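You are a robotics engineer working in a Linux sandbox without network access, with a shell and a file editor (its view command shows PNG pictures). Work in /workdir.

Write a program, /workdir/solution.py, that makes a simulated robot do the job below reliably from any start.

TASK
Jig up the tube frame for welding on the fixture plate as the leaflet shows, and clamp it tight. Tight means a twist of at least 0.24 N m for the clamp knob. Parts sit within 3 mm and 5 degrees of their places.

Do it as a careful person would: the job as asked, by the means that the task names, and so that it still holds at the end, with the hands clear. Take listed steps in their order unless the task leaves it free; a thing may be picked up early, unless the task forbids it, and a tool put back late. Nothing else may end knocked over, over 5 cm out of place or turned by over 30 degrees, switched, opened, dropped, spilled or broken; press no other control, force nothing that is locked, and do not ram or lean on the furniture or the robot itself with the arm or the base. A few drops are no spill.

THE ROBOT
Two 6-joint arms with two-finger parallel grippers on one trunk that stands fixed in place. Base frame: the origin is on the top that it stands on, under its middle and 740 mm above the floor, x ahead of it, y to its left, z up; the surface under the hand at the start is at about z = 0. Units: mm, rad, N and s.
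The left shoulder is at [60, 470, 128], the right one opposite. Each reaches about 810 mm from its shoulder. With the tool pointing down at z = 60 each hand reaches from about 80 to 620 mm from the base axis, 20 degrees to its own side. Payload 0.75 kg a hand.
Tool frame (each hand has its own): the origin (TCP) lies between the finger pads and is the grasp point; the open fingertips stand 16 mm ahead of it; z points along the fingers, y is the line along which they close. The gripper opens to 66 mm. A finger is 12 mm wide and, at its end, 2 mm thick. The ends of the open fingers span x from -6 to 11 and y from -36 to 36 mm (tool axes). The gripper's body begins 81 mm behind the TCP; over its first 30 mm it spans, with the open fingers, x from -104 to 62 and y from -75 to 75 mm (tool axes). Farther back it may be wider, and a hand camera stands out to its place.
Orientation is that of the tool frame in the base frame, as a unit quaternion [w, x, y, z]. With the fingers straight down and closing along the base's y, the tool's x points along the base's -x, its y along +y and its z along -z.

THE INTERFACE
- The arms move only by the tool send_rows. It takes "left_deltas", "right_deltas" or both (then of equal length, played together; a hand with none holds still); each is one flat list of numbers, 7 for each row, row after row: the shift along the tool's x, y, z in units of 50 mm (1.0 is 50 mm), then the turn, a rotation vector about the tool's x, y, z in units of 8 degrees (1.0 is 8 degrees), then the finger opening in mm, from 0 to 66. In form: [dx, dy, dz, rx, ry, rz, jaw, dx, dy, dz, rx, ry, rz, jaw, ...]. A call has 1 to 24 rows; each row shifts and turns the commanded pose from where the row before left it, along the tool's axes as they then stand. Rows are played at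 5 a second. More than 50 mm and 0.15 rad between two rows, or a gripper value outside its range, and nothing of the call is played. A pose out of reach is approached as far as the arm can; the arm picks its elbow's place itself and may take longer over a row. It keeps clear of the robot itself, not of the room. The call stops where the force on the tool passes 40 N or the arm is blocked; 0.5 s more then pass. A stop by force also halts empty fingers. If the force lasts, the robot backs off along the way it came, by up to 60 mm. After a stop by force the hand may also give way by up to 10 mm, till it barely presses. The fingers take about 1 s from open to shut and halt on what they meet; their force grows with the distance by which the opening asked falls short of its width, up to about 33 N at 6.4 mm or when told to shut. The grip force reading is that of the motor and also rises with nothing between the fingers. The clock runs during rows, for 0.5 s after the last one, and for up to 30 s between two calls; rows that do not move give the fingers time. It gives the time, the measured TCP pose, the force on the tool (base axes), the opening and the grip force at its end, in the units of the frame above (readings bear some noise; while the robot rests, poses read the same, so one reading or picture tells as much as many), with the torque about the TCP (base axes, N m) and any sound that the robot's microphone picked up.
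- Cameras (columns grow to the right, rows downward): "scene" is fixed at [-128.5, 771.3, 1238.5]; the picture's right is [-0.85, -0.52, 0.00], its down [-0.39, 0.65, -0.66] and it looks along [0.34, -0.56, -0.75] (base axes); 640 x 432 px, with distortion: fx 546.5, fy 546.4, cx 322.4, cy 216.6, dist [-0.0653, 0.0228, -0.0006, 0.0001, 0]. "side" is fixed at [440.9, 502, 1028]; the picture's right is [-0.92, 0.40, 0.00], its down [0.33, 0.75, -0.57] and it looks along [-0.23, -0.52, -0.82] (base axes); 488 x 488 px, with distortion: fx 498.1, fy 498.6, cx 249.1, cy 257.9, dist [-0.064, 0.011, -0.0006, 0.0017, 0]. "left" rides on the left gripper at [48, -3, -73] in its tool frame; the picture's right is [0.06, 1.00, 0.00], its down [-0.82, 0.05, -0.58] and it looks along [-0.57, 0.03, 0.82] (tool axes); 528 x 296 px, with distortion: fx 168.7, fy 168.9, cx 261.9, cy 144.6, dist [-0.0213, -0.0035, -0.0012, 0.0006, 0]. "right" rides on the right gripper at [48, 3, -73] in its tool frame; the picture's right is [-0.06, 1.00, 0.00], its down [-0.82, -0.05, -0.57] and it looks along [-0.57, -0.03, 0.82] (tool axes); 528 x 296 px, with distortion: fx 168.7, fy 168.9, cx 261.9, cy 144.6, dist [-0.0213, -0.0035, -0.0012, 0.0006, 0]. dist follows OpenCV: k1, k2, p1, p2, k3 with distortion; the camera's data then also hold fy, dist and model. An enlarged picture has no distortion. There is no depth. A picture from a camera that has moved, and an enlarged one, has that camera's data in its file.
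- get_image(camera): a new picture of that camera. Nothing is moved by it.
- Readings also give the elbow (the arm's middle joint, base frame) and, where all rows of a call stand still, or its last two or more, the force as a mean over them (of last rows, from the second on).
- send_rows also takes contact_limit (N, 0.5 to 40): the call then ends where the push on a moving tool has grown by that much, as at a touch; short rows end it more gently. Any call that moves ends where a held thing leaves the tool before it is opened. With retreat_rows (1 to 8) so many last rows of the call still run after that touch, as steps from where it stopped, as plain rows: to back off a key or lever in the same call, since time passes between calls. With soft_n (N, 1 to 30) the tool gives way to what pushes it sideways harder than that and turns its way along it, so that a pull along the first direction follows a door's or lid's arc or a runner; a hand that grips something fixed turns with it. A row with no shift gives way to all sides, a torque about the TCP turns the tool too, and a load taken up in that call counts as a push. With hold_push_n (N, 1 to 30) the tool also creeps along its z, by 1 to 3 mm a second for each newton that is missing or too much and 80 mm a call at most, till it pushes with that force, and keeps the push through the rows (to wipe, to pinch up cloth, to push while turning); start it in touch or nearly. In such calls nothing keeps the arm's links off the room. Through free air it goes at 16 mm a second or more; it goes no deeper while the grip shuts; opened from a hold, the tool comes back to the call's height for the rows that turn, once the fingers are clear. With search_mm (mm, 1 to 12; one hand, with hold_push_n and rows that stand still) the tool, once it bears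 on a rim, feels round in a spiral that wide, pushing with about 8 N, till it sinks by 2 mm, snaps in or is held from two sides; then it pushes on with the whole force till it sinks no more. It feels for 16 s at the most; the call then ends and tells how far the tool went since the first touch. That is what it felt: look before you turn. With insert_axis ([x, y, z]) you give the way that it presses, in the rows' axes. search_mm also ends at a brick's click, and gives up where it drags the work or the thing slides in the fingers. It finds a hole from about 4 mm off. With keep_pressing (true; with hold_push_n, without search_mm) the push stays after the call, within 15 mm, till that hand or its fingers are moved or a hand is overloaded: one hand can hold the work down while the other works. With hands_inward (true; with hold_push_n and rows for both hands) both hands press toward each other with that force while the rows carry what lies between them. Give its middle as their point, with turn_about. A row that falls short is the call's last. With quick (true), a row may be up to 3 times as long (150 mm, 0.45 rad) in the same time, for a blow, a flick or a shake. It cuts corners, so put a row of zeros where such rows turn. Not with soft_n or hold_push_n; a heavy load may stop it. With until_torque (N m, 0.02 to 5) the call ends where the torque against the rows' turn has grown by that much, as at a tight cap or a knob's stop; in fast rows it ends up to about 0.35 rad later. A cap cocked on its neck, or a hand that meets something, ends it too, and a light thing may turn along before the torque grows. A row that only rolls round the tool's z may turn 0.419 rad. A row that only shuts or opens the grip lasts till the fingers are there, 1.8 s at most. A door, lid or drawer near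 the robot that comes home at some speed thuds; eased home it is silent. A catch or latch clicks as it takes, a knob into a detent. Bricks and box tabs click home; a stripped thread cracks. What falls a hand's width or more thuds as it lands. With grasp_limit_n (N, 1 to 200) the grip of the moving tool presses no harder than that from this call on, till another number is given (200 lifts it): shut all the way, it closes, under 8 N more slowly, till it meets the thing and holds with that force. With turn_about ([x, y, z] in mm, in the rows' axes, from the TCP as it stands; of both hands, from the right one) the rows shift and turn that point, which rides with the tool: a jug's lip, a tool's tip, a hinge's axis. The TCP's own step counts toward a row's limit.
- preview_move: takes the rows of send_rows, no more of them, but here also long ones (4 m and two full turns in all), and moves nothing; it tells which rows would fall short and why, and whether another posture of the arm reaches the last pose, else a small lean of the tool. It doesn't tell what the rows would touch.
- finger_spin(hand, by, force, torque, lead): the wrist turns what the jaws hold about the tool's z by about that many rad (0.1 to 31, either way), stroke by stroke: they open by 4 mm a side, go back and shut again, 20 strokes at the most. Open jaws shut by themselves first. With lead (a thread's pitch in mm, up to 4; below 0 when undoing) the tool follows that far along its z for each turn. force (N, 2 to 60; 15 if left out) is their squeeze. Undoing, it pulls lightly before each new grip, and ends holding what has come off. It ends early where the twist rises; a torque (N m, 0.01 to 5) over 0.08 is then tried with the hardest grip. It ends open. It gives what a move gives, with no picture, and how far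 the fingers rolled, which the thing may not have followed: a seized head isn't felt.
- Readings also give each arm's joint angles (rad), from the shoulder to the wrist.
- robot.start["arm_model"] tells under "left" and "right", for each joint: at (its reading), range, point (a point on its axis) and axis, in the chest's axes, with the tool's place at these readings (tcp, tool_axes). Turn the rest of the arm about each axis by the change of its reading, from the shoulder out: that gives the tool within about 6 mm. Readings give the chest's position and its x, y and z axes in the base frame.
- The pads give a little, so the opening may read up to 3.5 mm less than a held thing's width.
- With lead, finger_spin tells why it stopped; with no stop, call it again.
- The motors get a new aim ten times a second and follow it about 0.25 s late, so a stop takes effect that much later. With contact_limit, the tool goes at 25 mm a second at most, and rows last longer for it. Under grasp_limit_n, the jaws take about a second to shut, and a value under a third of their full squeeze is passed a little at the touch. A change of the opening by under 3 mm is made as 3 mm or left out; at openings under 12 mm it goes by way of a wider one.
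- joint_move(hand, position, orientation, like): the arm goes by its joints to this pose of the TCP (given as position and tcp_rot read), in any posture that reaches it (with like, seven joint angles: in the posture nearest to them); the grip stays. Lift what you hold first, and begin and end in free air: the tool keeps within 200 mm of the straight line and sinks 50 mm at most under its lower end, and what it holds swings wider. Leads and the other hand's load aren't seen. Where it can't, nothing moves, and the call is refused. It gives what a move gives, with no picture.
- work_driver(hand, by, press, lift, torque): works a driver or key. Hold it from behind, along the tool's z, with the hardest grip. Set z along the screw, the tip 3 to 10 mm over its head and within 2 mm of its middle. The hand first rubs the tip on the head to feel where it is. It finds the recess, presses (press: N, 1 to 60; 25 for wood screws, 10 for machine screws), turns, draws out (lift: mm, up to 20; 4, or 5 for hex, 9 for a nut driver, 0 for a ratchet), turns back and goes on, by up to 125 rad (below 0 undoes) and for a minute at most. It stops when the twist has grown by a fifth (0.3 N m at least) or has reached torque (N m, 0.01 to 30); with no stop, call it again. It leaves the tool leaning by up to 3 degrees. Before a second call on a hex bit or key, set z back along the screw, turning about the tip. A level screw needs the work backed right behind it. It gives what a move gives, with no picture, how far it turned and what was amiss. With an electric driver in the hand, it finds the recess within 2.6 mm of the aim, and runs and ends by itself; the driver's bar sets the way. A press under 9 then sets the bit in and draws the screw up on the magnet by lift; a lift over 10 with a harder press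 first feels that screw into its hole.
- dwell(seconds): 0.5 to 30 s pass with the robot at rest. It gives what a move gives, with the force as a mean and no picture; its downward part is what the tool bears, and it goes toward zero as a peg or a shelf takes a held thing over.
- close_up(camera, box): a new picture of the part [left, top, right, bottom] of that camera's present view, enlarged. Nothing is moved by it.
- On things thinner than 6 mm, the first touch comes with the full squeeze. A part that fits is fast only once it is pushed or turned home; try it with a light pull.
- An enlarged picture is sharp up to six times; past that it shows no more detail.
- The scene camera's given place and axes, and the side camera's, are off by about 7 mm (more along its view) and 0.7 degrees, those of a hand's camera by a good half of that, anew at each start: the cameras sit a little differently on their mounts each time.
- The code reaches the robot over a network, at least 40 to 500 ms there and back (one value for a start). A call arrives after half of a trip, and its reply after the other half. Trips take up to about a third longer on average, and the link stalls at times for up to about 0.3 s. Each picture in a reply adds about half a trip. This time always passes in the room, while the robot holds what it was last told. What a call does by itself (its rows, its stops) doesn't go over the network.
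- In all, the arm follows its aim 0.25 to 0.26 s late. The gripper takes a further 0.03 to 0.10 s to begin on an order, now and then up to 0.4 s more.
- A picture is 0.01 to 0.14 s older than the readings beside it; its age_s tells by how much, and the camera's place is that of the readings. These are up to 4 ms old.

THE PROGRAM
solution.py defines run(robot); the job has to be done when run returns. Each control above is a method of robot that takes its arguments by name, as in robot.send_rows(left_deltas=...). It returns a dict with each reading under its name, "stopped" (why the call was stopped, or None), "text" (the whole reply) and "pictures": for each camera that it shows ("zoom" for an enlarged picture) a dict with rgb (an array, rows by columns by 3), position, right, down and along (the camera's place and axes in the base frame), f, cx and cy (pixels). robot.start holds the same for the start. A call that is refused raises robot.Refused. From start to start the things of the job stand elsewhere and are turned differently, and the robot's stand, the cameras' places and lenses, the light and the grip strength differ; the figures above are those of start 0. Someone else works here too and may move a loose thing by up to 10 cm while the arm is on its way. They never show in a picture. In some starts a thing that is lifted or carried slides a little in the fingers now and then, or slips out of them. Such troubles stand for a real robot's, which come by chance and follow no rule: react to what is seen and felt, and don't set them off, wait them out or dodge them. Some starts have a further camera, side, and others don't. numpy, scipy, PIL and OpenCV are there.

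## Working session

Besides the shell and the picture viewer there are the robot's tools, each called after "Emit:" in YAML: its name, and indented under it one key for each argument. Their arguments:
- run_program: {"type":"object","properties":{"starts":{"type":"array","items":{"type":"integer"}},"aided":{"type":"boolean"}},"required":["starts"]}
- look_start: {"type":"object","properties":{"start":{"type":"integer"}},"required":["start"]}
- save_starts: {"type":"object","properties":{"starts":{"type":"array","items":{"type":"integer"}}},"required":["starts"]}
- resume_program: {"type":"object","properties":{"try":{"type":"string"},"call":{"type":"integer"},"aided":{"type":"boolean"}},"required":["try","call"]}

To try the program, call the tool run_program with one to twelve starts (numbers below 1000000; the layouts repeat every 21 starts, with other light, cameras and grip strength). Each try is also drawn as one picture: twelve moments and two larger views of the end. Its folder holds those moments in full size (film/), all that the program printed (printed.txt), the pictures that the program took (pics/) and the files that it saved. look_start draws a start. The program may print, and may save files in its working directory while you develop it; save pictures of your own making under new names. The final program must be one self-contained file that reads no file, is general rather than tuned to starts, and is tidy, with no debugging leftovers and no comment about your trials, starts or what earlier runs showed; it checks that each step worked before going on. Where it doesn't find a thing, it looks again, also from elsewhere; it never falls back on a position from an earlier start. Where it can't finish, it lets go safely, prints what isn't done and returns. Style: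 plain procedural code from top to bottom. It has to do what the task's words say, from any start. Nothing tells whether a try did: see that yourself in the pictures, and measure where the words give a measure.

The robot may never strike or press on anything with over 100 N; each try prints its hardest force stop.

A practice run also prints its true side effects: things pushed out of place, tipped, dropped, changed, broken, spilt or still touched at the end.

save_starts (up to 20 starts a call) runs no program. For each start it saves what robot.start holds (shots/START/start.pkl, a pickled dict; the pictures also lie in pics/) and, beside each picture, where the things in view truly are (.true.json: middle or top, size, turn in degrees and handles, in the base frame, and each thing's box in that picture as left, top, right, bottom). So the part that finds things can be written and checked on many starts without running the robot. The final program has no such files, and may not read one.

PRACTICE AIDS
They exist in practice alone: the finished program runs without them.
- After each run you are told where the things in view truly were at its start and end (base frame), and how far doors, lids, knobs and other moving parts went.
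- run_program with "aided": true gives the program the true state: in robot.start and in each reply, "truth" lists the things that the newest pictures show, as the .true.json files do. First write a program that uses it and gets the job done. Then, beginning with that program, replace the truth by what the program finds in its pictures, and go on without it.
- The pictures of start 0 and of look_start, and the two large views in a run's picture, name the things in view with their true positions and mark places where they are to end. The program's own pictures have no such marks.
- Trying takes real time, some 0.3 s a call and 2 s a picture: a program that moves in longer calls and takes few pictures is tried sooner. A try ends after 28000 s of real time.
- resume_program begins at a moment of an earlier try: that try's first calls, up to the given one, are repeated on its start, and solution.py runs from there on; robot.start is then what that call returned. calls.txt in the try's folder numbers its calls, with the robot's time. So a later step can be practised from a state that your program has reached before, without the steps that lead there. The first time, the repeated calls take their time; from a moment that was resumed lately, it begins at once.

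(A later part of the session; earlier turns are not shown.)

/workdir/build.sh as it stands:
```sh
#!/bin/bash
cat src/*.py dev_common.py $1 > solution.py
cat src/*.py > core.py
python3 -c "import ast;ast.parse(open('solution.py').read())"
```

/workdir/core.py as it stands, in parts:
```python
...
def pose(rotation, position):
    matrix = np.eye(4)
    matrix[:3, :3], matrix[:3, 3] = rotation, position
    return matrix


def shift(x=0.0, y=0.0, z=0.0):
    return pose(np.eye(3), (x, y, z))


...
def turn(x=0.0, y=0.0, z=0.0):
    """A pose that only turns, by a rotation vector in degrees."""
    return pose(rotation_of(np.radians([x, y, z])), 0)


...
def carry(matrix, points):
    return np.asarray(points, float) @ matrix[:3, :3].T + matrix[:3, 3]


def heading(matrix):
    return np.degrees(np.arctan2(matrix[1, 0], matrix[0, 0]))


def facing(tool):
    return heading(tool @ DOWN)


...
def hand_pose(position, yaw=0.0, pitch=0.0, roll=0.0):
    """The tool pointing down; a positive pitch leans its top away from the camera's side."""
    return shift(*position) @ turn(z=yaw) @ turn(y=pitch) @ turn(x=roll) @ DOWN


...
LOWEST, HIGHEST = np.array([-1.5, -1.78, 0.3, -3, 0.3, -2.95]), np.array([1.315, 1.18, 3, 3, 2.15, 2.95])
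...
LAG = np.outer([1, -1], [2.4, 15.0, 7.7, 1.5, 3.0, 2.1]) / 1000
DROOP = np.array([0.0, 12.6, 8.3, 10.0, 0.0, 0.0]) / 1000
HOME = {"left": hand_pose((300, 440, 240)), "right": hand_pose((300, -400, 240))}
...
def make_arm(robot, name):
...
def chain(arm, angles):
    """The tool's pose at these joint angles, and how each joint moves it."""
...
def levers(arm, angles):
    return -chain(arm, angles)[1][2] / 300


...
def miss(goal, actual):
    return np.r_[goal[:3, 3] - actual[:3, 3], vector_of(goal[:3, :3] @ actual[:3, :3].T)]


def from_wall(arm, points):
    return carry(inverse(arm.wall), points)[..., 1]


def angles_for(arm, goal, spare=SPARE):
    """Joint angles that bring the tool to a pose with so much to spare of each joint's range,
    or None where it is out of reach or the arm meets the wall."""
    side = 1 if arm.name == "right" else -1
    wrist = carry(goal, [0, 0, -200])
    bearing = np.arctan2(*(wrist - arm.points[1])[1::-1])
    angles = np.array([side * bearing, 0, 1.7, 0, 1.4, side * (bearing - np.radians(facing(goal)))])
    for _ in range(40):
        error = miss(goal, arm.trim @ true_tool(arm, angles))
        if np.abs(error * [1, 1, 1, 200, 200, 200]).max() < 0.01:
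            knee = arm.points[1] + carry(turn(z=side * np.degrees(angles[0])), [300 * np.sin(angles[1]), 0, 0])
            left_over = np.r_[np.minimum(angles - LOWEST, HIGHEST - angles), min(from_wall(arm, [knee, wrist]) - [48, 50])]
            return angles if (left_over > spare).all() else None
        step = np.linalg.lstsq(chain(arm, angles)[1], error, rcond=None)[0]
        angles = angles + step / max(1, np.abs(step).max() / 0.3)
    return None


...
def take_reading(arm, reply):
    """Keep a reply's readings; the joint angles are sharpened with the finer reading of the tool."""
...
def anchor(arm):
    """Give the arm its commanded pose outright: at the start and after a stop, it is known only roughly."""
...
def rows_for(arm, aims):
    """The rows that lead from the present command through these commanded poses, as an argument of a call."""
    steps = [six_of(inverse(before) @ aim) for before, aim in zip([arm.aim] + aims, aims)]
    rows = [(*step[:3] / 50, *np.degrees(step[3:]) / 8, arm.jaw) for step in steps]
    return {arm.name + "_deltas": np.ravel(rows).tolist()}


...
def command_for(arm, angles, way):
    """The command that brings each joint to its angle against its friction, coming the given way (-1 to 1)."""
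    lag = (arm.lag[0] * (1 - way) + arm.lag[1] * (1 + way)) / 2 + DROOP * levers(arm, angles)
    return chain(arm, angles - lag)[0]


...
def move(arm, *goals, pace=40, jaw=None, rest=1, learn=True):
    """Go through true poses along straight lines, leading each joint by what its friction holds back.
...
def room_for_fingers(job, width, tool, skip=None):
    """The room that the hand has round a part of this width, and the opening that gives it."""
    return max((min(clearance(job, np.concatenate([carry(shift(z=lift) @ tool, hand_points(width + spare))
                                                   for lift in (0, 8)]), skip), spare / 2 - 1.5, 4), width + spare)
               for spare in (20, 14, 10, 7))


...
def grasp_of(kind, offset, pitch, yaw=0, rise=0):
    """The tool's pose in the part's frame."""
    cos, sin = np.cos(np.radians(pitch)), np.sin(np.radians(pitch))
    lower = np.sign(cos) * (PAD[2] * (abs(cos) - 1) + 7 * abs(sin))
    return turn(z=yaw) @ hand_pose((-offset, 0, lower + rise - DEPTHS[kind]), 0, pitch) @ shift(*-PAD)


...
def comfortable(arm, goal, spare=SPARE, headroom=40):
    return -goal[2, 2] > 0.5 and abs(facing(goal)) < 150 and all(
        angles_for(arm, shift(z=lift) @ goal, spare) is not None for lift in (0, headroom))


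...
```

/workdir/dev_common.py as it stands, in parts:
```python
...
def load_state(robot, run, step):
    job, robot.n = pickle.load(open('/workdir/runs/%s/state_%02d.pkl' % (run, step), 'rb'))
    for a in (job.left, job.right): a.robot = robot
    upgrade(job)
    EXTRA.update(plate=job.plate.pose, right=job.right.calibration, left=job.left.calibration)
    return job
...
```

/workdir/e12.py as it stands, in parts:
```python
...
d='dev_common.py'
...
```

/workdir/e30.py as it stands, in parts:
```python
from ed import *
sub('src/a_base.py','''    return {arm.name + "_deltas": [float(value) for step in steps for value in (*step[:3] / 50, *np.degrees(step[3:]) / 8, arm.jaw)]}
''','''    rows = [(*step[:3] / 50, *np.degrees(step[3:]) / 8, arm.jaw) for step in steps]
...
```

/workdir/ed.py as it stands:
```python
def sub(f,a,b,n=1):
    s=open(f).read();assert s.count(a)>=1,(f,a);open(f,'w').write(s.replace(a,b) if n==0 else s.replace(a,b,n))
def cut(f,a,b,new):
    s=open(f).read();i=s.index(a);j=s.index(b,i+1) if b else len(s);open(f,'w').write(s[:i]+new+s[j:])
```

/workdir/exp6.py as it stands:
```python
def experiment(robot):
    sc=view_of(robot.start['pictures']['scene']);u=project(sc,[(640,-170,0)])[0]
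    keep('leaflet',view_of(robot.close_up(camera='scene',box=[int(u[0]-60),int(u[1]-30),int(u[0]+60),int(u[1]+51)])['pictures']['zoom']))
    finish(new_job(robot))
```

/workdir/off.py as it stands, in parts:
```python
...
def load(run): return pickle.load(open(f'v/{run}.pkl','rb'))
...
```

View /workdir/v/a.png

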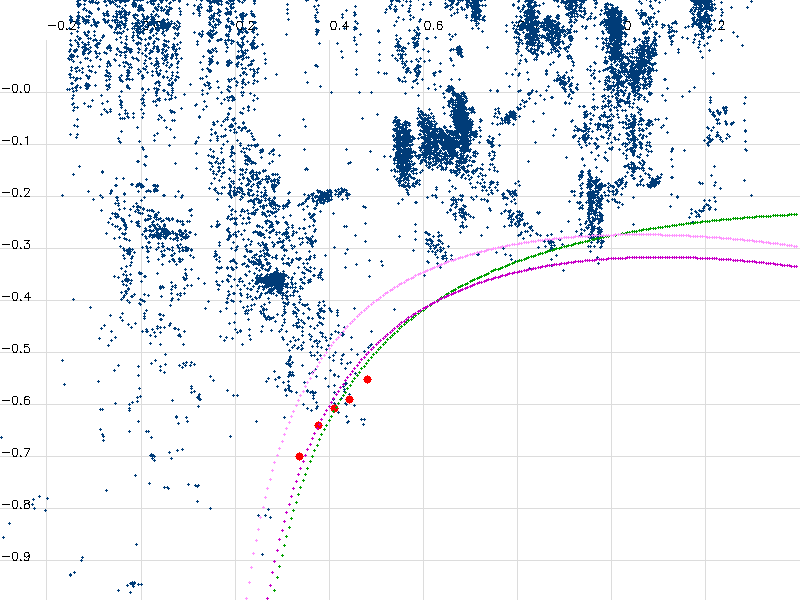

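```bash
cd /workdir
cat > e33.py <<'EOF'
from ed import *
sub('src/a_base.py','''            knee = arm.points[1] + carry(turn(z=side * np.degrees(angles[0])), [300 * np.sin(angles[1]), 0, 0])
            left_over = np.r_[np.minimum(angles - LOWEST, HIGHEST - angles), min(from_wall(arm, [knee, wrist]) - [48, 50])]
''','''            knee = arm.points[1] + carry(turn(z=side * np.degrees(angles[0])), [300 * np.sin(angles[1]) - 15, -58, 0])
            left_over = np.r_[np.minimum(angles - LOWEST, HIGHEST - angles), min(from_wall(arm, [knee, wrist]) - [3, 50])]
''')
EOF
python3 e33.py; ./build.sh exp6.py; cat > t7.py <<'EOF'
import pickle,sys,numpy as np
import core
from core import *
np.set_printoptions(suppress=True,linewidth=200,precision=2)
job,n=pickle.load(open('runs/%s/state_%02d.pkl'%(sys.argv[1],int(sys.argv[2])),'rb'))
arm=job.right;part=min([p for p in job.loose if p.kind=='knob'],key=lambda p:p.pose[0,3]);print(part.pose[:3,3],from_wall(arm,part.pose[:3,3]),len(job.loose))
yaws=(-145,-135,-120,-105,-90,-60,-30,0,15,30,45,60,75,90,120,145)
print('    ',' '.join('%5d'%y for y in yaws))
for pitch in (-48,-42,-35,-25,-15,-7,0,10,18,26,35,42,50):
    s=''
    for yaw in yaws:
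        g=grasp_of('knob',0,pitch,yaw-heading(part.pose));tool=part.pose@g
        room=room_for_fingers(job,36,tool,part)[0]
        s+=' %4.0f%s'%(room,' ' if comfortable(arm,tool) else 'x')
    print('%4d'%pitch,s)
EOF
python3 t7.py 050_start15 16
```

```text
[ 198. -522.   75.] 70.10728952517559 1
      -145  -135  -120  -105   -90   -60   -30     0    15    30    45    60    75    90   120   145
 -48     4     4     4     4     4x    4x    4x  -10x  -28x  -39x  -43x  -41x  -40x  -41x  -40x  -42x
 -42     4     4     4     4     4x    4x    4x  -10x  -26x  -36x  -40x  -36x  -38x  -39x  -35x  -39x
 -35     4     4     4     4     4x    4x    4x  -10x  -24x  -33x  -35x  -30x  -34x  -35x  -29x  -34x
 -25     4     4     4     4     4     4x    4x  -11x  -22x  -27x  -26x  -20x  -26x  -27x  -21x  -27x
 -15     2    -6   -13   -16   -13   -14x   -0x  -11x  -18x  -20x  -17x  -10x  -16x  -16x  -11x  -20x
  -7    -7   -17   -28   -32   -30   -29    -7   -11   -15   -15    -9x   -1x   -5x   -5x   -2x  -13x
   0   -15   -27   -40   -45   -44   -40   -12   -11   -13    -9    -1     4     4     4     4    -6x
  10   -29x  -45x  -62x  -70x  -69x  -63x  -23x  -11    -9    -2     4     4     4     4     4x    3x
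  18   -39x  -57x  -77x  -87x  -87x  -78x  -32x  -12    -6     4     4     4     4     4     4x    4x
  26   -47x  -67x  -90x -102x -102x  -91x  -40x  -12    -3     4     4     4     4     4     4x    4x
  35   -55x  -76x -101x -114x -115x -103x  -46x  -12     1     4     4     4     4     4x    4x    4x
  42   -59x  -81x -107x -121x -122x -109x  -50x  -12     3     4     4     4     4     4x    4x    4x
  50   -61x  -84x -111x -125x -126x -113x  -52x  -12     4     4     4     4     4     4x    4x    4x
```

```bash
cd /workdir; cat > exp16.py <<'EOF'
def experiment(robot):
    arm=make_arm(robot,'right');anchor(arm);move(arm,HOME['right'])
    def ok(aim):
        aims=[hand_pose(HOME[arm.name][:3,3],yaw) for yaw in (facing(arm.aim)/2,facing(aim)/2)]+[shift(z=60)@aim,aim]
        t=robot.preview_move(**rows_for(arm,aims))['text'];return 'no clear posture' not in t,t
    yaws=(-145,-135,-120,-105,-90,0,30,45,60,75,90);out='     '+' '.join('%4d'%y for y in yaws)+'\n'
    for pitch in (-48,-35,-25,0,10,18,26,35,42):
        s=''
        for yaw in yaws:
            if (pitch<0)!=(yaw<0): s+='    .';continue
            lo,hi=140,268
            for _ in range(6):
                x=(lo+hi)/2
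                if ok(shift(x,-526,75)@grasp_of('knob',0,pitch,yaw))[0]: hi=x
                else: lo=x
            s+=' %4d'%hi
        out+='%4d%s\n'%(pitch,s)
    print(out);print(ok(shift(180,-526,75)@grasp_of('knob',0,26,45))[1][:500])
EOF
./build.sh exp16.py
```

```text
(no output)
```

Emit:
resume_program:
  try: "050_start15"
  call: 1

```text
start 15: the program ran to its end; ended at 1 s after 0 calls; force stops 0; side effects: none; picture: runs/051_start15/film.png
truly, at the start (base frame, mm): round stop middle [375.0, -418.0, 23.0], turned -94.0 degrees; round stop middle [371.0, -475.0, 23.0], turned -94.0 degrees; round stop middle [366.0, -532.0, 23.0], turned -94.0 degrees; round stop middle [430.0, -422.0, 23.0], turned -94.0 degrees; round stop middle [425.0, -479.0, 23.0], turned -94.0 degrees; round stop middle [421.0, -536.0, 23.0], turned -94.0 degrees; fence bar middle [255.0, -409.0, 20.0], turned -94.0 degrees; fence bar middle [251.0, -466.0, 20.0], turned -94.0 degrees; long tube middle [278.0, -4.0, 13.0], turned 7.0 degrees; long tube middle [280.0, 61.0, 13.0], turned -1.0 degrees; short tube middle [222.0, 121.0, 13.0], turned 1.0 degrees; short tube middle [389.0, 133.0, 13.0], turned 27.0 degrees; short tube middle [169.0, 176.0, 13.0], turned 2.0 degrees; clamp strap middle [475.0, -49.0, 5.0], turned -81.0 degrees; clamp strap middle [495.0, -296.0, 5.0], turned -89.0 degrees; clamp knob middle [201.0, -526.0, 41.0], turned -94.0 degrees
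truly, at the end (base frame, mm): round stop middle [375.0, -418.0, 23.0], turned -94.0 degrees; round stop middle [371.0, -475.0, 23.0], turned -94.0 degrees; round stop middle [366.0, -532.0, 23.0], turned -94.0 degrees; round stop middle [430.0, -422.0, 23.0], turned -94.0 degrees; round stop middle [425.0, -479.0, 23.0], turned -94.0 degrees; round stop middle [421.0, -536.0, 23.0], turned -94.0 degrees; fence bar middle [255.0, -409.0, 20.0], turned -94.0 degrees; fence bar middle [251.0, -466.0, 20.0], turned -94.0 degrees; long tube middle [278.0, -4.0, 13.0], turned 7.0 degrees; long tube middle [280.0, 61.0, 13.0], turned -1.0 degrees; short tube middle [222.0, 121.0, 13.0], turned 1.0 degrees; short tube middle [389.0, 133.0, 13.0], turned 27.0 degrees; short tube middle [169.0, 176.0, 13.0], turned 2.0 degrees; clamp strap middle [475.0, -49.0, 5.0], turned -81.0 degrees; clamp strap middle [495.0, -296.0, 5.0], turned -89.0 degrees; clamp knob middle [201.0, -526.0, 41.0], turned -94.0 degrees
CRASH call last):
  File "solution.py", line 1965, in run
    experiment(Counting(robot))
    ~~~~~~~~~~^^^^^^^^^^^^^^^^^
  File "solution.py", line 2009, in experiment
    arm=make_arm(robot,'right');anchor(arm);move(arm,HOME['right'])
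  File "solution.py", line 123, in make_arm
    arm.lens = view_of(robot.start["pictures"][name])
                       ~~~~~~~~~~~~~~~~~~~~~~~^^^^^^
KeyError: 'right'
```

```bash
cd /workdir; python3 - <<'EOF'
from ed import *
sub('exp16.py',"arm=make_arm(robot,'right');anchor(arm)","arm=load_state(robot,'050_start15',0).right;cal=arm.calibration;print(np.degrees(cal[:6]));arm.calibration=cal*0;take_reading(arm,robot.start);arm.aim=arm.read;anchor(arm)")
EOF
./build.sh exp16.py
```

```text
(no output)
```

Emit:
resume_program:
  try: "050_start15"
  call: 1

```text
start 15: the program ran to its end; ended at 119 s after 309 calls; force stops 0; side effects: none; picture: runs/052_start15/film.png
truly, at the start (base frame, mm): round stop middle [375.0, -418.0, 23.0], turned -94.0 degrees; round stop middle [371.0, -475.0, 23.0], turned -94.0 degrees; round stop middle [366.0, -532.0, 23.0], turned -94.0 degrees; round stop middle [430.0, -422.0, 23.0], turned -94.0 degrees; round stop middle [425.0, -479.0, 23.0], turned -94.0 degrees; round stop middle [421.0, -536.0, 23.0], turned -94.0 degrees; fence bar middle [255.0, -409.0, 20.0], turned -94.0 degrees; fence bar middle [251.0, -466.0, 20.0], turned -94.0 degrees; long tube middle [278.0, -4.0, 13.0], turned 7.0 degrees; long tube middle [280.0, 61.0, 13.0], turned -1.0 degrees; short tube middle [222.0, 121.0, 13.0], turned 1.0 degrees; short tube middle [389.0, 133.0, 13.0], turned 27.0 degrees; short tube middle [169.0, 176.0, 13.0], turned 2.0 degrees; clamp strap middle [475.0, -49.0, 5.0], turned -81.0 degrees; clamp strap middle [495.0, -296.0, 5.0], turned -89.0 degrees; clamp knob middle [201.0, -526.0, 41.0], turned -94.0 degrees
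truly, at the end (base frame, mm): round stop middle [375.0, -418.0, 23.0], turned -94.0 degrees; round stop middle [371.0, -475.0, 23.0], turned -94.0 degrees; round stop middle [366.0, -532.0, 23.0], turned -94.0 degrees; round stop middle [430.0, -422.0, 23.0], turned -94.0 degrees; round stop middle [425.0, -479.0, 23.0], turned -94.0 degrees; round stop middle [421.0, -536.0, 23.0], turned -94.0 degrees; fence bar middle [255.0, -409.0, 20.0], turned -94.0 degrees; fence bar middle [251.0, -466.0, 20.0], turned -94.0 degrees; long tube middle [278.0, -4.0, 13.0], turned 7.0 degrees; long tube middle [280.0, 61.0, 13.0], turned -1.0 degrees; short tube middle [222.0, 121.0, 13.0], turned 1.0 degrees; short tube middle [389.0, 133.0, 13.0], turned 27.0 degrees; short tube middle [169.0, 176.0, 13.0], turned 2.0 degrees; clamp strap middle [475.0, -49.0, 5.0], turned -81.0 degrees; clamp strap middle [495.0, -296.0, 5.0], turned -89.0 degrees; clamp knob middle [201.0, -526.0, 41.0], turned -94.0 degrees
[-0.   -0.4  -0.09  2.03  2.9   1.19]
     -145 -135 -120 -105  -90    0   30   45   60   75   90
 -48  200  204  208  214  226    .    .    .    .    .    .
 -35  200  204  210  214  220    .    .    .    .    .    .
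 -25  202  206  210  214  218    .    .    .    .    .    .
   0    .    .    .    .    .  182  204  210  214  212  214
  10    .    .    .    .    .  180  200  208  212  212  216
  18    .    .    .    .    .  180  198  206  210  212  218
  26    .    .    .    .    .  182  198  204  210  212  220
  35    .    .    .    .    .  182  198  204  208  212  222
  42    .    .    .    .    .  182  198  204  208  214  226

right hand would fall short: row 4 (row 4: the arm would meet the robot's body; short by 29.0 mm and 0.0 rad; no clear posture reaches the last pose from here)
```

```bash
cd /workdir; cat > exp16.py <<'EOF'
def experiment(robot):
    job=load_state(robot,'050_start15',53);arm=job.right;take_reading(arm,robot.start);arm.aim=arm.read;anchor(arm);move(arm,HOME['right'])
    part=job.astray;print(part.pose[:3,3],len(job.failed))
    def ok(aim):
        aims=[hand_pose(HOME[arm.name][:3,3],yaw) for yaw in (facing(arm.aim)/2,facing(aim)/2)]+[shift(z=60)@aim,aim]
        t=robot.preview_move(**rows_for(arm,aims))['text'];return 'no clear posture' not in t
    yaws=(-150,-145,-135,-120,-105,10,15,22,30,45);out='     '+' '.join('%7d'%y for y in yaws)+'\n'
    for pitch in (-48,-35,-25,26,35,42):
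        s=''
        for yaw in yaws:
            if (pitch<0)!=(yaw<0): s+='       .';continue
            tool=part.pose@grasp_of('knob',0,pitch,yaw-heading(part.pose));q=angles_for(arm,tool,-9);r=[]
            for way in (0,np.sign(q-angles_for(arm,shift(z=15)@tool,-9))):
                aim=command_for(arm,q,way);lo,hi=-32,32
                for _ in range(5):
                    x=(lo+hi)/2
                    if ok(shift(x)@aim): hi=x
                    else: lo=x
                r.append(-hi)
            s+=' %3d/%2d%s'%(*r,' ' if comfortable(arm,tool) else 'x')
        out+='%4d%s\n'%(pitch,s)
    print(out,arm.lag*1000)
EOF
./build.sh exp16.py; cut -c1-150 runs/050_start27/notes.txt | grep -v -E "twist|trim|measure" | sed -n '/STATE 15 /,$p' | head -50
```

```text
355 STATE 15 call 511
356 examine knob sh0.80 n103 #146
361 grasp knob [-0.3 0.3 -1.5 0.1 0.2 0.1] 34.8 pitch 35 yaw -90
361 grip knob sh0.88 n91 #147 [0.0 -1.1 -0.3 -0.0 -0.0 -0.1] / 0.88 0.88
364 bring knob [-3.2 -2.2 -1.1 -3.2 -2.2 -1.1] 3.2
364 grip knob sh0.88 n154 #149 [0.5 0.4 -0.2 -0.1 0.2 0.0] / 0.88 0.88
364 strap knob sh0.96 n175 #149 [-0.3 0.6 -0.1 -0.0 0.0 -0.0]
365 bring knob [-3.0 -2.4 -1.8 -3.0 -2.4 -1.8] 2.5
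366 bring knob [-1.4 -2.5 -3.1 -1.4 -2.5 -3.1] -4.1
367 bring knob [-1.8 -3.7 -1.7 -1.8 -3.7 -1.7] 4.0
368 bring knob [-1.1 -2.6 -4.7 -1.1 -2.6 -4.7] -5.1
369 bring knob [-1.8 -3.2 -2.2 -1.8 -3.2 -2.2] 3.9
370 bring knob [-1.7 -3.0 3.1 -1.7 -3.0 3.1] 14.1
371 bring knob [-1.1 -3.3 -5.8 -1.1 -3.3 -5.8] -5.1
371 grip knob sh0.85 n153 #151 [-0.4 -0.0 -0.2 -0.0 0.1 0.1] / 0.85 0.84
371 strap knob sh0.94 n177 #151 [0.1 -0.3 -0.1 -0.0 0.0 -0.0]
372 bring knob [-0.4 -1.2 -1.7 -0.4 -1.2 -1.7] -1.1
373 bring knob [-1.7 -3.5 -5.4 -1.7 -3.5 -5.4] -4.9
374 bring knob [-1.4 -2.8 -1.7 -1.4 -2.8 -1.7] 10.1
375 bring knob [-1.6 -2.4 -5.2 -1.6 -2.4 -5.2] -4.7
376 bring knob [-2.4 -2.9 -2.0 -2.4 -2.9 -2.0] 12.3
377 bring knob [-2.2 -2.9 3.5 -2.2 -2.9 3.5] 18.1
378 bring knob [-1.3 -3.6 -3.5 -1.3 -3.6 -3.5] -4.0
378 grip knob sh0.88 n157 #153 [0.4 -0.2 0.1 0.0 0.0 -0.0] / 0.88 0.88
378 strap knob sh0.93 n164 #153 [0.2 -0.1 -0.1 -0.0 0.0 0.0]
379 bring knob [-2.6 -4.3 -2.1 -2.6 -4.3 -2.1] 8.9
380 bring knob [-1.7 -4.1 -4.7 -1.7 -4.1 -4.7] -5.2
381 bring knob [-1.9 -3.6 -2.2 -1.9 -3.6 -2.2] 9.8
382 bring knob [-1.9 -4.8 -6.5 -1.9 -4.8 -6.5] -4.1
383 bring knob [-3.3 -4.4 -2.2 -3.3 -4.4 -2.2] 11.7
384 bring knob [-3.0 -4.3 3.3 -3.0 -4.3 3.3] 12.7
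385 bring knob [-1.5 -4.3 -3.9 -1.5 -4.3 -3.9] -5.7
385 grip knob sh0.91 n163 #155 [-0.0 -0.1 -0.3 0.0 0.1 0.0] / 0.91 0.91
385 strap knob sh0.92 n159 #155 [0.1 0.1 -0.0 -0.0 0.0 -0.0]
386 bring knob [-2.6 0.2 -0.3 -2.6 0.2 -0.3] -0.6
387 bring knob [-1.7 -3.3 -5.0 -1.7 -3.3 -5.0] -5.3
388 bring knob [-2.2 -3.2 -1.5 -2.2 -3.2 -1.5] 2.2
389 bring knob [-1.8 -4.2 -5.0 -1.8 -4.2 -5.0] -4.9
390 bring knob [-3.4 -4.0 -2.0 -3.4 -4.0 -2.0] 7.7
391 bring knob [-3.1 -3.9 3.6 -3.1 -3.9 3.6] 9.0
392 bring knob [-0.9 -3.4 -3.2 -0.9 -3.4 -3.2] -5.5
392 grip knob sh0.91 n162 #157 [-0.3 0.1 0.2 0.0 -0.1 0.0] / 0.91 0.89
392 strap knob sh0.96 n169 #157 [-0.1 -0.1 -0.1 -0.0 0.0 0.0]
393 bring knob [-2.4 -1.5 -1.4 -2.4 -1.5 -1.4] 1.1
394 bring knob [-1.6 -2.4 -3.1 -1.6 -2.4 -3.1] -5.6
395 bring knob [-2.4 -4.0 -1.9 -2.4 -4.0 -1.9] 10.6
396 bring knob [-1.9 -3.4 -5.1 -1.9 -3.4 -5.1] -6.2
397 bring knob [-0.9 -2.9 -1.9 -0.9 -2.9 -1.9] 6.5
398 bring knob [-0.8 -3.2 3.5 -0.8 -3.2 3.5] 19.4
399 bring knob [-2.0 -3.4 -3.9 -2.0 -3.4 -3.9] -2.7
```

Emit:
resume_program:
  try: "050_start15"
  call: 1

```text
start 15: the program ran to its end; ended at 117 s after 302 calls; force stops 0; side effects: none; picture: runs/053_start15/film.png
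truly, at the start (base frame, mm): round stop middle [375.0, -418.0, 23.0], turned -94.0 degrees; round stop middle [371.0, -475.0, 23.0], turned -94.0 degrees; round stop middle [366.0, -532.0, 23.0], turned -94.0 degrees; round stop middle [430.0, -422.0, 23.0], turned -94.0 degrees; round stop middle [425.0, -479.0, 23.0], turned -94.0 degrees; round stop middle [421.0, -536.0, 23.0], turned -94.0 degrees; fence bar middle [255.0, -409.0, 20.0], turned -94.0 degrees; fence bar middle [251.0, -466.0, 20.0], turned -94.0 degrees; long tube middle [278.0, -4.0, 13.0], turned 7.0 degrees; long tube middle [280.0, 61.0, 13.0], turned -1.0 degrees; short tube middle [222.0, 121.0, 13.0], turned 1.0 degrees; short tube middle [389.0, 133.0, 13.0], turned 27.0 degrees; short tube middle [169.0, 176.0, 13.0], turned 2.0 degrees; clamp strap middle [475.0, -49.0, 5.0], turned -81.0 degrees; clamp strap middle [495.0, -296.0, 5.0], turned -89.0 degrees; clamp knob middle [201.0, -526.0, 41.0], turned -94.0 degrees
truly, at the end (base frame, mm): round stop middle [375.0, -418.0, 23.0], turned -94.0 degrees; round stop middle [371.0, -475.0, 23.0], turned -94.0 degrees; round stop middle [366.0, -532.0, 23.0], turned -94.0 degrees; round stop middle [430.0, -422.0, 23.0], turned -94.0 degrees; round stop middle [425.0, -479.0, 23.0], turned -94.0 degrees; round stop middle [421.0, -536.0, 23.0], turned -94.0 degrees; fence bar middle [255.0, -409.0, 20.0], turned -94.0 degrees; fence bar middle [251.0, -466.0, 20.0], turned -94.0 degrees; long tube middle [278.0, -4.0, 13.0], turned 7.0 degrees; long tube middle [280.0, 61.0, 13.0], turned -1.0 degrees; short tube middle [222.0, 121.0, 13.0], turned 1.0 degrees; short tube middle [389.0, 133.0, 13.0], turned 27.0 degrees;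 short tube middle [169.0, 176.0, 13.0], turned 2.0 degrees; clamp strap middle [475.0, -49.0, 5.0], turned -81.0 degrees; clamp strap middle [495.0, -296.0, 5.0], turned -89.0 degrees; clamp knob middle [201.0, -526.0, 41.0], turned -94.0 degrees
[ 193.93 -522.17   75.36] 1
        -150    -145    -135    -120    -105      10      15      22      30      45
 -48   2/ 0x   2/-2    0/-4   -6/-8  -12/-14        .       .       .       .       .
 -35   4/ 0x   2/-2   -2/-6   -6/-10  -10/-14        .       .       .       .       .
 -25   2/-2x   0/-4   -4/-8   -6/-10  -10/-14        .       .       .       .       .
  26       .       .       .       .       .  14/10   10/ 8    8/ 4    4/ 2   -2/-6 
  35       .       .       .       .       .  12/ 8   10/ 6    6/ 4    4/ 0    0/-4 
  42       .       .       .       .       .  10/ 8    8/ 6    6/ 2    4/ 0    0/-4 
 [[  3.04   3.     7.76   2.42   4.01   3.43]
 [ -4.21 -10.98 -10.5   -0.88  -1.49  -3.97]]
```

```bash
cd /workdir
./build.sh exp6.py; cat > an55.py <<'EOF'
import pickle,sys,numpy as np
from core import *
np.set_printoptions(suppress=True,linewidth=200,precision=1)
run=sys.argv[1];d=pickle.load(open('runs/%s/log.pkl'%run,'rb'));job,_=pickle.load(open('runs/%s/state_00.pkl'%run,'rb'))
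for i in eval(sys.argv[2]):
    c=d['calls'][i];arm=getattr(job,c['arm']);q=c['angles'].copy()
    for _ in range(6):
        M,J=chain(arm,q);q=q+np.linalg.lstsq(J,miss(c['aim'],M),rcond=None)[0]
    print(i,c['tag'][:6],c['arm'][0],c['n'],c['true'][:3,3].round(),'e',(c['angles']-q)*1000,'q',np.array2string(c['angles'],precision=2), 'lag',c['lag'][:,0]*1000,c['lag'][:,3]*1000,c['lag'][:,5]*1000)
EOF
python3 an55.py 050_start27 "list(range(344,368,2))+[367,368,369,420,424,428,432,436,440,444]"; grep -n -E "FAIL|STATE 1[3-6]" runs/050_start27/notes.txt | cut -c1-100
```

```text
344 strap r 5 [ 466. -227.   17.] e [-8.5 -5.8 12.5  5.8 -4.5 -5.9] q [ 0.54  0.55  1.49 -0.05  1.12 -1.22] lag [ 2.7 -6.1] [ 2.2 -2.7] [ 1.4 -4. ]
346 strap r 4 [ 464. -228.   20.] e [ -1.5  41.7  32.   -0.8 -15.2  -1.8] q [ 0.54  0.55  1.48 -0.05  1.14 -1.22] lag [ 2.7 -6.1] [ 2.2 -2.7] [ 1.4 -4. ]
348 strap r 5 [ 300. -270.   85.] e [-6.7 -4.4  8.6  3.5 -1.1 -4.3] q [ 0.69 -0.02  2.09 -0.05  1.09  0.7 ] lag [ 2.7 -6.1] [ 2.2 -2.7] [ 1.4 -4. ]
350 strap r 5 [ 301. -269.   73.] e [ -2.5 -10.1   5.9   0.4   7.3   1.8] q [ 0.69 -0.    2.11 -0.05  1.05  0.7 ] lag [ 2.7 -6.4] [ 2.7 -2.7] [ 2.2 -4.1]
352 strap r 1 [ 301. -269.   74.] e [-2.1  5.2 18.9  0.7 -8.2 -1.8] q [ 0.69 -0.    2.11 -0.05  1.05  0.7 ] lag [ 2.7 -6.4] [ 2.7 -2.7] [ 2.2 -4.1]
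354 strap r 6 [ 247. -270.  147.] e [ -3.2   8.8  14.    1.3 -13.5  -1.8] q [ 0.82 -0.24  2.1  -0.05  1.28  0.83] lag [ 2.7 -6.4] [ 2.7 -2.7] [ 2.2 -4.1]
356 knob r 1 [ 335. -547.  110.] e [ -4.6 -13.8  14.8   4.8 -11.6  -2.5] q [ 0.13 -0.11  2.24 -0.71  1.2   2.04] lag [ 1.3 -5.1] [ 2.3 -2.7] [ 2.2 -2.4]
358 knob r 4 [ 335. -546.   98.] e [-13.1 -13.4  10.8  10.3 -10.5  -8.2] q [ 0.13 -0.09  2.26 -0.71  1.17  2.07] lag [ 1.3 -7.9] [ 3.3 -2.7] [ 2.2 -4. ]
360 knob r 1 [ 335. -546.   78.] e [ -9.9  -9.5  14.5   1.3 -12.3  -0.2] q [ 0.14 -0.04  2.29 -0.74  1.12  2.13] lag [  1.3 -10. ] [ 4.8 -2.7] [ 2.2 -5.7]
362 knob r 18 [ 291. -119.  167.] e [ -2.  -16.5  44.6   3.8 -15.8   3.8] q [ 1.12  0.6   1.   -0.37  2.08  2.59] lag [  1.3 -10. ] [ 4.8 -2.7] [ 2.2 -5.7]
364 knob r 5 [ 292. -120.  138.] e [  5.3 -16.1  29.8   5.6 -13.7   8.5] q [ 1.12  0.62  1.08 -0.36  2.    2.62] lag [ 2.7 -6.8] [ 4.8 -0.1] [2.2 0.3]
366 knob r 5 [ 294. -121.  138.] e [  0.9 -11.5  24.    2.3  -7.3   5.3] q [ 1.11  0.62  1.07 -0.36  2.01  2.61] lag [ 3.8 -6.8] [4.8 1.3] [2.2 3.6]
367 knob r 4 [ 294. -120.  147.] e [  1.6  23.7  40.2   6.5 -17.8  10.9] q [ 1.11  0.62  1.04 -0.37  2.04  2.61] lag [ 3.8 -6.8] [4.8 0.9] [2.2 4.3]
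368 knob r 5 [ 294. -121.  137.] e [  3.  -11.1  24.2   2.8  -8.9   3.5] q [ 1.11  0.62  1.07 -0.36  2.01  2.61] lag [ 3.8 -6.8] [4.8 0.9] [2.2 4.3]
369 knob r 5 [ 294. -120.  137.] e [  0.1 -14.7  27.6   0.5   4.2  -0.5] q [ 1.11  0.62  1.08 -0.36  2.    2.61] lag [ 3.8 -6.8] [4.8 0.8] [2.2 4. ]
420 knob r 31 [220.  30.  40.] e [-3.1  3.6  9.5 -3.4 -8.3 -1. ] q [1.05 0.99 0.75 0.55 1.79 1.07] lag [ 3.8 -1.5] [ 5.8 -0.4] [9.8 3.3]
424 knob r 1 [218.  31.  23.] e [ 0.8 13.5 16.  -0.9 -9.8 -2.3] q [1.05 1.02 0.76 0.57 1.76 1.04] lag [ 3.8 -2.3] [3.5 1.1] [3.  3.3]
428 knob r 23 [249.  27. 131.] e [ 1.9  7.7 13.  -5.6 -0.6 -4.2] q [1.15 0.75 0.75 0.11 1.73 1.18] lag [ 5.4 -3.4] [2.4 1.1] [3.3 3.3]
432 knob r 22 [219.  29.  81.] e [  5.3  14.4  -8.5 -12.    7.6   0.6] q [1.04 0.95 0.7  0.58 1.86 1.13] lag [ 4.8 -1.5] [ 3.2 -3.7] [ 2.7 -1. ]
436 knob r 1 [220.  27.  24.] e [ 1.5 12.5 -5.2 -2.7  5.2  5.5] q [1.04 1.   0.8  0.57 1.74 1.05] lag [ 5.  -0.6] [ 3.2 -6.2] [ 3.2 -0.4]
440 knob r 6 [ 294. -119.  144.] e [ 4.   4.1 -4.5  5.6 11.1  1. ] q [ 1.25  0.14  1.8  -0.72  1.14  1.61] lag [ 5.  -0.6] [ 0.5 -6.2] [3.2 0.1]
444 knob r 6 [ 293. -118.  108.] e [ 3.6  7.5 -6.1  6.2  7.7 -2.9] q [ 1.25  0.19  1.87 -0.76  1.05  1.68] lag [ 5.  -0.6] [ 1.1 -6.2] [3.2 0.4]
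220:321 STATE 13 call 463
236:340 STATE 14 call 489
248:355 STATE 15 call 511
332:419 FAIL knob the knob does not go into its place call 594
364:487 STATE 16 call 692
```

```bash
cd /workdir; cat > an56.py <<'EOF'
import pickle,sys,numpy as np
from core import *
np.set_printoptions(suppress=True,linewidth=200,precision=1)
def series(run):
    d=pickle.load(open('runs/%s/log.pkl'%run,'rb'));job,_=pickle.load(open('runs/%s/state_00.pkl'%run,'rb'));arm=job.right;out=[]
    for i,c in enumerate(d['calls']):
        if c['arm']!='right' or c['true'][2,3]<95: continue
        rest=chain(arm,c['angles']-DROOP*levers(arm,c['angles']))[0]
        out.append((i,*miss(rest,c['aim'])*[1,1,1,1000,1000,1000]))
    return np.array(out),d
for run in sys.argv[1:]:
    S,d=series(run);print(run)
    for k in range(0,len(S),14):
        s=S[k:k+14];print('  %3d-%3d'%(s[0,0],s[-1,0]),d['calls'][int(s[0,0])]['tag'][:7],np.median(s[:,1:],0))
EOF
python3 an56.py 050_start27 050_start28
```

```text
050_start27
    1- 14  [-0.2 -0.4  1.2  2.2 -6.   1. ]
   39-162 stop [  1.6  -2.3  -4.1 -12.9   2.9  -0.2]
  169-208 long tu [-0.  -1.6  4.9  8.3 -8.3  0.3]
  209-299 short t [ 0.5 -1.3  4.3 11.1 -5.3 -3. ]
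  306-362 short t [-0.7 -1.1 -0.2  8.1 -5.4  0.5]
  363-376 knob [-2.4 -2.2  6.6 11.5 -7.7  3. ]
  377-390 knob [-2.7 -3.2  6.8  8.  -6.1  2.1]
  391-404 knob [-1.9 -2.4  3.7  7.3 -4.9  0.6]
  405-418 knob [-2.4 -2.8  6.8  0.5 -3.3  2.6]
  419-444 knob [-0.3  2.2  7.5 13.  -5.3 -0.1]
  445-458 knob [ 1.1  1.7  3.3  8.3 -9.7 -2.6]
  459-472 knob [ 0.8  0.5 -4.2 -3.3 -3.9 -3.9]
  473-486 knob [ 1.2  0.7 -3.5 -4.9  1.2 -8. ]
  487-502 knob [ 1.   1.4  3.4  8.8 -9.4  1.3]
  503-516 knob [ 0.8  1.3  1.2  8.5 -9.9 -0.1]
  517-530 knob [ 0.3  0.4 -4.1 -1.8  3.4 -1.7]
  531-544 knob [ 2.2  1.4 -1.4  2.6 -0.8  3.2]
  545-548 knob [ 0.6  0.1 -3.3 -4.2  6.1  9.7]
050_start28
    1- 14  [ 0.1  0.6  1.2  2.7 -5.   1.1]
   41-152 stop [ 1.1  0.4 -0.2 -4.5  2.2 -3.6]
  167-235 fence [ 1.2  2.   3.8  6.4 -0.6 -4.8]
  236-325 short t [-0.1  0.4  1.2  1.2  0.2 -3.9]
  326-380 short t [ 2.   0.8  3.4  7.1 -0.4 -3.1]
  381-394 knob [ 1.   1.4 -1.9 -2.8  6.4 -5.1]
  395-408 knob [ 0.8  1.3  3.7 10.2 -3.3 -8.3]
  409-422 knob [ 0.9  1.4  0.5  6.   1.2 -8.9]
  423-438 knob [ 1.   1.3  2.6  4.5 -6.3  9.8]
  439-452 knob [ 0.6  1.   4.2  8.6 -5.3 -0.3]
  453-466 knob [ 1.5  0.2  2.   5.1 -9.  -3.2]
  467-480 knob [ 1.4 -0.2 -0.6 -0.1  0.7 -4.8]
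  481-493 knob [ 1.6  0.4  0.1  2.2 -2.2  8.1]
```

```bash
cd /workdir; cat > an57.py <<'EOF'
import pickle,sys,re,collections,glob
C=collections.defaultdict(list)
for f in sorted(glob.glob('runs/050_*/log.pkl')):
    d=pickle.load(open(f,'rb'))
    for i,c in enumerate(d['calls']):
        for l in c['r']['text'].split('\n'):
            k=re.sub(r'-?\d+(\.\d+)?','#',l)[:150]
            if not re.match(r'(left|right)_\w+( angles)?:|time:|chest',k): C[k].append((f.split('/')[1][9:],i))
for k,v in sorted(C.items(),key=lambda kv:-len(kv[1])): print(len(v),k,v[:5] if len(v)<60 else '')
EOF
python3 an57.py | cut -c1-260 | head -30
```

```text
4860 right joints allow a turn about the tool's z of: [#, #] 
4302 left_mean force: [#, #, #] 
4302 right_mean force: [#, #, #] 
598 left joints allow a turn about the tool's z of: [#, #] 
314 stops so far: # 
21 stopped in row # (right hand): the torque grew by the amount asked; the commanded pose is now the measured one [('14', 406), ('14', 463), ('15', 422), ('20', 433), ('20', 490)]
```

```bash
cd /workdir; cat > an58.py <<'EOF'
import pickle,sys,glob,numpy as np
from core import *
np.set_printoptions(suppress=True,linewidth=200,precision=0)
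for f in sorted(glob.glob('runs/050_*/log.pkl')+glob.glob('runs/037_*/log.pkl')):
    d=pickle.load(open(f,'rb'));L=np.array([c['lag']-LAG for c in d['calls'] if c['arm']=='right'])*1000
    N=open(f.replace('log.pkl','notes.txt')).read()
    print(f[5:-8].ljust(12),'clip%',(np.abs(L)>11.9).mean(0).ravel()[[0,6,1,7,2,8,4,10]]*100,'mean',L.mean(0).ravel()[[0,6,1,7,2,8,4,10]],'brings',N.count(' bring '),'wiggles',N.count(' wiggle '))
EOF
python3 an58.py
```

```text
037_start16  clip% [0. 0. 0. 2. 8. 6. 0. 0.] mean [-0.  0. -0. -1.  1.  4. -1. -2.] brings 123 wiggles 3
037_start17  clip% [ 0.  0. 12.  0.  0.  0.  0.  0.] mean [ 0. -0. -5.  2. -1.  2.  1. -2.] brings 109 wiggles 1
037_start18  clip% [0. 0. 0. 0. 0. 0. 0. 0.] mean [ 1.  0. -3. -1.  1.  1. -1. -2.] brings 109 wiggles 1
037_start19  clip% [0. 0. 4. 0. 0. 0. 0. 0.] mean [ 4.  2. -1.  2.  1. -1. -2. -4.] brings 113 wiggles 2
037_start21  clip% [0. 0. 0. 0. 0. 1. 0. 0.] mean [-0. -1. -2.  2.  2.  2. -1. -4.] brings 111 wiggles 0
037_start22  clip% [0. 0. 0. 0. 0. 0. 0. 0.] mean [ 0. -1. -1.  3.  1. -1.  1. -3.] brings 113 wiggles 2
037_start23  clip% [0. 0. 1. 0. 0. 2. 0. 0.] mean [-0. -2.  0.  3.  1.  3. -1. -4.] brings 107 wiggles 5
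037_start25  clip% [ 0.  0.  2.  4. 14.  1.  0.  0.] mean [ 2. -1.  2.  4. -2. -1. -1. -0.] brings 121 wiggles 3
050_start14  clip% [0. 0. 8. 0. 1. 0. 0. 0.] mean [ 4.  2.  1.  4. -2. -1.  0. -1.] brings 121 wiggles 2
050_start15  clip% [0. 0. 8. 0. 0. 0. 0. 2.] mean [-0. -2. -5.  3.  4.  2. -2. -4.] brings 114 wiggles 2
050_start20  clip% [0. 0. 7. 0. 0. 0. 0. 0.] mean [ 3.  1. -3.  3.  1.  1. -0. -1.] brings 121 wiggles 1
050_start24  clip% [ 0.  0. 15. 20. 30. 21.  0.  0.] mean [ 3. -1.  7.  7. -8. -5.  2.  0.] brings 117 wiggles 1
050_start26  clip% [ 0.  0.  3.  0. 13.  2.  0.  0.] mean [-0. -2.  0.  0.  3. -1. -1. -0.] brings 126 wiggles 4
050_start27  clip% [ 0.  0. 14. 15. 38. 23.  4. 19.] mean [-0. -2. -5. -4.  4.  5. -3. -3.] brings 177 wiggles 0
050_start28  clip% [ 0.  0.  4.  6. 31.  5.  0.  0.] mean [ 1. -1.  1.  6. -7. -4.  4.  2.] brings 145 wiggles 5
050_start29  clip% [0. 0. 3. 0. 0. 0. 0. 0.] mean [-0. -1. -4.  1. -4. -1.  3.  2.] brings 35 wiggles 1
050_start30  clip% [0. 0. 1. 0. 0. 0. 0. 0.] mean [-1.  0.  1.  1.  3.  4. -3. -3.] brings 109 wiggles 3
050_start31  clip% [0. 0. 9. 0. 0. 0. 0. 0.] mean [ 4.  1. -5.  1. -4. -1.  4.  5.] brings 123 wiggles 2
050_start32  clip% [ 0.  0. 28.  6.  4.  1.  0.  0.] mean [ 1. -1.  4.  7. -4. -3.  2. -0.] brings 111 wiggles 2
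050_start8   clip% [0. 0. 4. 0. 8. 0. 0. 0.] mean [ 0. -1. -2.  4. -3. -1.  0.  1.] brings 115 wiggles 2
```

```bash
cd /workdir
cut -c1-170 runs/050_start26/notes.txt | grep -v -E "twist|trim|bring" | sed -n '/STATE 8 /,/STATE 9 /p' | head -40; cat show.py | head -30
```

```text
175 STATE 8 call 264
176 examine long tube sh0.92 n252 #79
180 FAIL long tube something is in the way of the fingers call 271
180 STATE 50 call 271
190 pin long tube sh0.81 n439 #89 [245.3 -1.0 10.5] [1.0 -0.0 57.0] 0.9
191 examine long tube sh0.90 n219 #91
195 grasp long tube [0.6 1.3 -2.0 0.0 -0.0 0.1] 24.7 pitch 0 yaw 1
195 grip long tube sh0.85 n44 #92 [0.1 -0.9 0.2 -0.0 -0.0 -0.1] / 0.85 0.85
196 TROUBLE right the long tube slipped out of the fingers [365.9 -63.1 146.1] 0.0 rows 30 [2.5 3.3 1.9] [-1.5 0.5 -0.1] 
196 FAIL long tube the long tube slipped out of the fingers call 306
196 STATE 51 call 306
203 pin long tube sh0.70 n376 #100 [273.3 1.4 11.2] [-0.1 -0.0 57.0] 0.6
204 examine long tube sh0.94 n257 #102
209 grasp long tube [-0.8 1.3 -2.0 -0.4 -0.3 -0.1] 24.7 pitch 0 yaw 1
209 grip long tube sh0.53 n27 #103 [0.0 -0.8 0.2 -0.0 -0.0 -0.1] / 0.53 0.53
210 TROUBLE right stopped in row 24 (right hand): the arm was blocked; the commanded pose is now the measure [361.2 -68.3 156.3] 38.5 rows 32 [-8.9 -7.6 -3.7] [3.4 1.2 -5
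210 FAIL long tube stopped in row 24 (right hand): the arm was blocked; the commanded pose is now t call 334
210 STATE 52 call 334
217 examine long tube sh0.91 n239 #106
222 grasp long tube [-0.7 -0.5 -1.0 -0.2 0.1 0.0] 24.7 pitch 0 yaw 0
222 grip long tube sh0.85 n94 #107 [-0.1 -1.0 0.0 -0.0 -0.1 0.1] / 0.85 0.85
225 grip long tube sh0.87 n104 #109 [0.1 0.9 0.6 -0.0 0.2 -0.1] / 0.87 0.63
232 wiggle long tube [-3.6 1.7 2.6 -3.6 1.7 1.6] -2.4
234 wiggle long tube [-1.4 0.5 6.0 -1.4 0.8 2.9] 7.7
234 seated long tube [-1.1 0.3 1.9 0.8 0.8 0.1]
238 measure long tube sh1.00 n180 #111 [-0.6 0.7 -0.1 -0.4 -0.1 0.4] [75.7 0.6 24.9]
238 STATE 9 call 372
import pickle,sys,numpy as np
from PIL import Image, ImageDraw
def sheet(ims,names,out='v/a.png',cols=3,scale=1.2):
    ims=[Image.fromarray(np.uint8(i)) for i in ims]
    ims=[i.resize((int(i.width*scale),int(i.height*scale)),Image.LANCZOS) for i in ims]
    w=max(i.width for i in ims);h=max(i.height for i in ims)
    W=Image.new('RGB',(w*min(cols,len(ims)),h*((len(ims)+cols-1)//cols)));d=ImageDraw.Draw(W)
    for k,i in enumerate(ims):
        W.paste(i,((k%cols)*w,(k//cols)*h));d.text(((k%cols)*w+3,(k//cols)*h+3),str(names[k]),fill=(255,255,0))
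    W.save(out)
if __name__=='__main__':
    L=pickle.load(open(f'runs/{sys.argv[1]}/log.pkl','rb'))['log']
    idx=eval('np.r_['+sys.argv[2]+']')
    sheet([L[i]['image'] for i in idx],[f"{i} {L[i]['name']}" for i in idx],cols=int(sys.argv[3]) if len(sys.argv)>3 else 3,scale=float(sys.argv[4]) if len(sys.argv)>4 else 1.2)
```

```bash
cd /workdir; python3 - <<'EOF'
import pickle,numpy as np
np.set_printoptions(suppress=True,linewidth=200,precision=1)
d=pickle.load(open('runs/050_start26/log.pkl','rb'));L=d['log']
print([(i,l['name'][:5],l['call']) for i,l in enumerate(L) if 77<=i<=106])
for i in list(range(175,181))+list(range(193,198))+list(range(207,216))+[222,223,224]:
    c=d['calls'][i];print(i,c['n'],c['true'][:3,3],c['angles'],c['r']['right_finger_gap'],c['r']['right_force'])
EOF
python3 show.py 050_start26 78,80,92,93,103,104 3 1.0
```

```text
[(77, 'fence', 175), (78, 'long ', 176), (79, 'long ', 176), (80, 'scene', 180), (81, 'long ', 182), (82, 'long ', 183), (83, 'long ', 184), (84, 'long ', 185), (85, 'long ', 186), (86, 'long ', 187), (87, 'long ', 188), (88, 'long ', 189), (89, 'long ', 190), (90, 'long ', 191), (91, 'long ', 191), (92, 'long ', 195), (93, 'scene', 196), (94, 'long ', 197), (95, 'long ', 198), (96, 'long ', 199), (97, 'long ', 200), (98, 'long ', 201), (99, 'long ', 202), (100, 'long ', 203), (101, 'long ', 204), (102, 'long ', 204), (103, 'long ', 209), (104, 'scene', 210), (105, 'long ', 217), (106, 'long ', 217)]
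175 10 [219.6 -23.3 104.9] [1.2 0.4 1.4 0.  1.3 1.3] 44.5 [-3.3, -12.6, -1.5]
176 3 [299.6 -22.   63. ] [1.1 0.6 1.2 0.  1.3 1.1] 39.4 [-5.2, -10.4, -0.1]
177 5 [295.4 -22.9  51.2] [1.1 0.6 1.3 0.  1.3 1.1] 39.4 [2.3, 2.5, 4.6]
178 4 [299.9 -21.7  46.5] [1.1 0.6 1.3 0.  1.3 1.1] 39.4 [-6.8, -11.4, 0.6]
179 6 [299.7 -17.7  40.9] [1.1 0.6 1.3 0.  1.2 1.1] 38.2 [3.1, 0.8, 21.8]
180 7 [299.2 -17.5  75.7] [1.1 0.6 1.2 0.  1.3 1.1] 39.4 [-0.9, -1.2, -5.9]
193 6 [345.4  -0.2  29.5] [1.  0.8 1.  0.  1.4 1.1] 45.0 [1.0, 2.5, 4.3]
194 1 [346.3  -0.4  28. ] [1.  0.8 1.  0.  1.3 1.1] 24.7 [3.6, 5.5, 10.1]
195 4 [347.1  -0.4  36.7] [1.  0.8 1.  0.  1.4 1.1] 24.7 [3.2, 7.9, -6.0]
196 9 [ 340.3 -142.7  188.8] [0.8 0.3 1.3 0.2 1.7 0.9] 65.5 [9.6, 11.6, 2.1]
197 14 [208.8 -37.1 194.3] [ 1.2  0.2  1.5  0.1  1.2 -0.4] 65.5 [5.2, 13.1, 3.3]
207 6 [368.9   0.9  30.4] [1.  0.9 0.9 0.  1.4 1. ] 44.6 [1.2, 2.6, 3.5]
208 1 [369.1   0.9  30. ] [1.  0.9 0.9 0.  1.4 1. ] 24.7 [1.6, 3.1, 8.3]
209 4 [369.2   1.3  38.6] [1.  0.9 0.8 0.  1.5 1. ] 24.7 [-2.8, -2.4, -7.7]
210 12 [348.4 -19.3  53.7] [1.  0.7 1.  0.  1.4 1. ] 24.7 [2.4, 3.3, 3.2]
211 5 [348.6 -19.9  31.7] [1.  0.7 1.1 0.  1.3 1.1] 24.7 [1.4, 3.0, 2.3]
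212 5 [348.9 -19.   31.6] [1.  0.7 1.1 0.  1.3 1.1] 24.7 [8.2, 9.5, 10.1]
213 1 [349.1 -18.7  32.4] [1.  0.7 1.1 0.  1.3 1. ] 24.7 [1.3, 3.3, 1.2]
214 1 [348.7 -18.4  32.5] [1.  0.7 1.1 0.  1.3 1. ] 38.5 [-4.6, -6.9, -2.2]
215 4 [349.2 -18.4  52.4] [1.  0.7 1.1 0.  1.4 1. ] 38.5 [-2.2, -1.0, -6.1]
222 4 [247.2 -17.2  32.2] [1.2 0.6 1.4 0.  1.2 1.2] 24.7 [-0.1, -1.1, -8.8]
223 20 [ 375.4 -203.7  117. ] [ 0.6  0.2  1.7  0.2  1.2 -0.9] 24.7 [2.0, 0.6, 1.5]
224 5 [ 377.1 -205.2  101. ] [ 0.6  0.2  1.8  0.2  1.1 -0.9] 24.7 [1.2, 1.7, 1.3]
```

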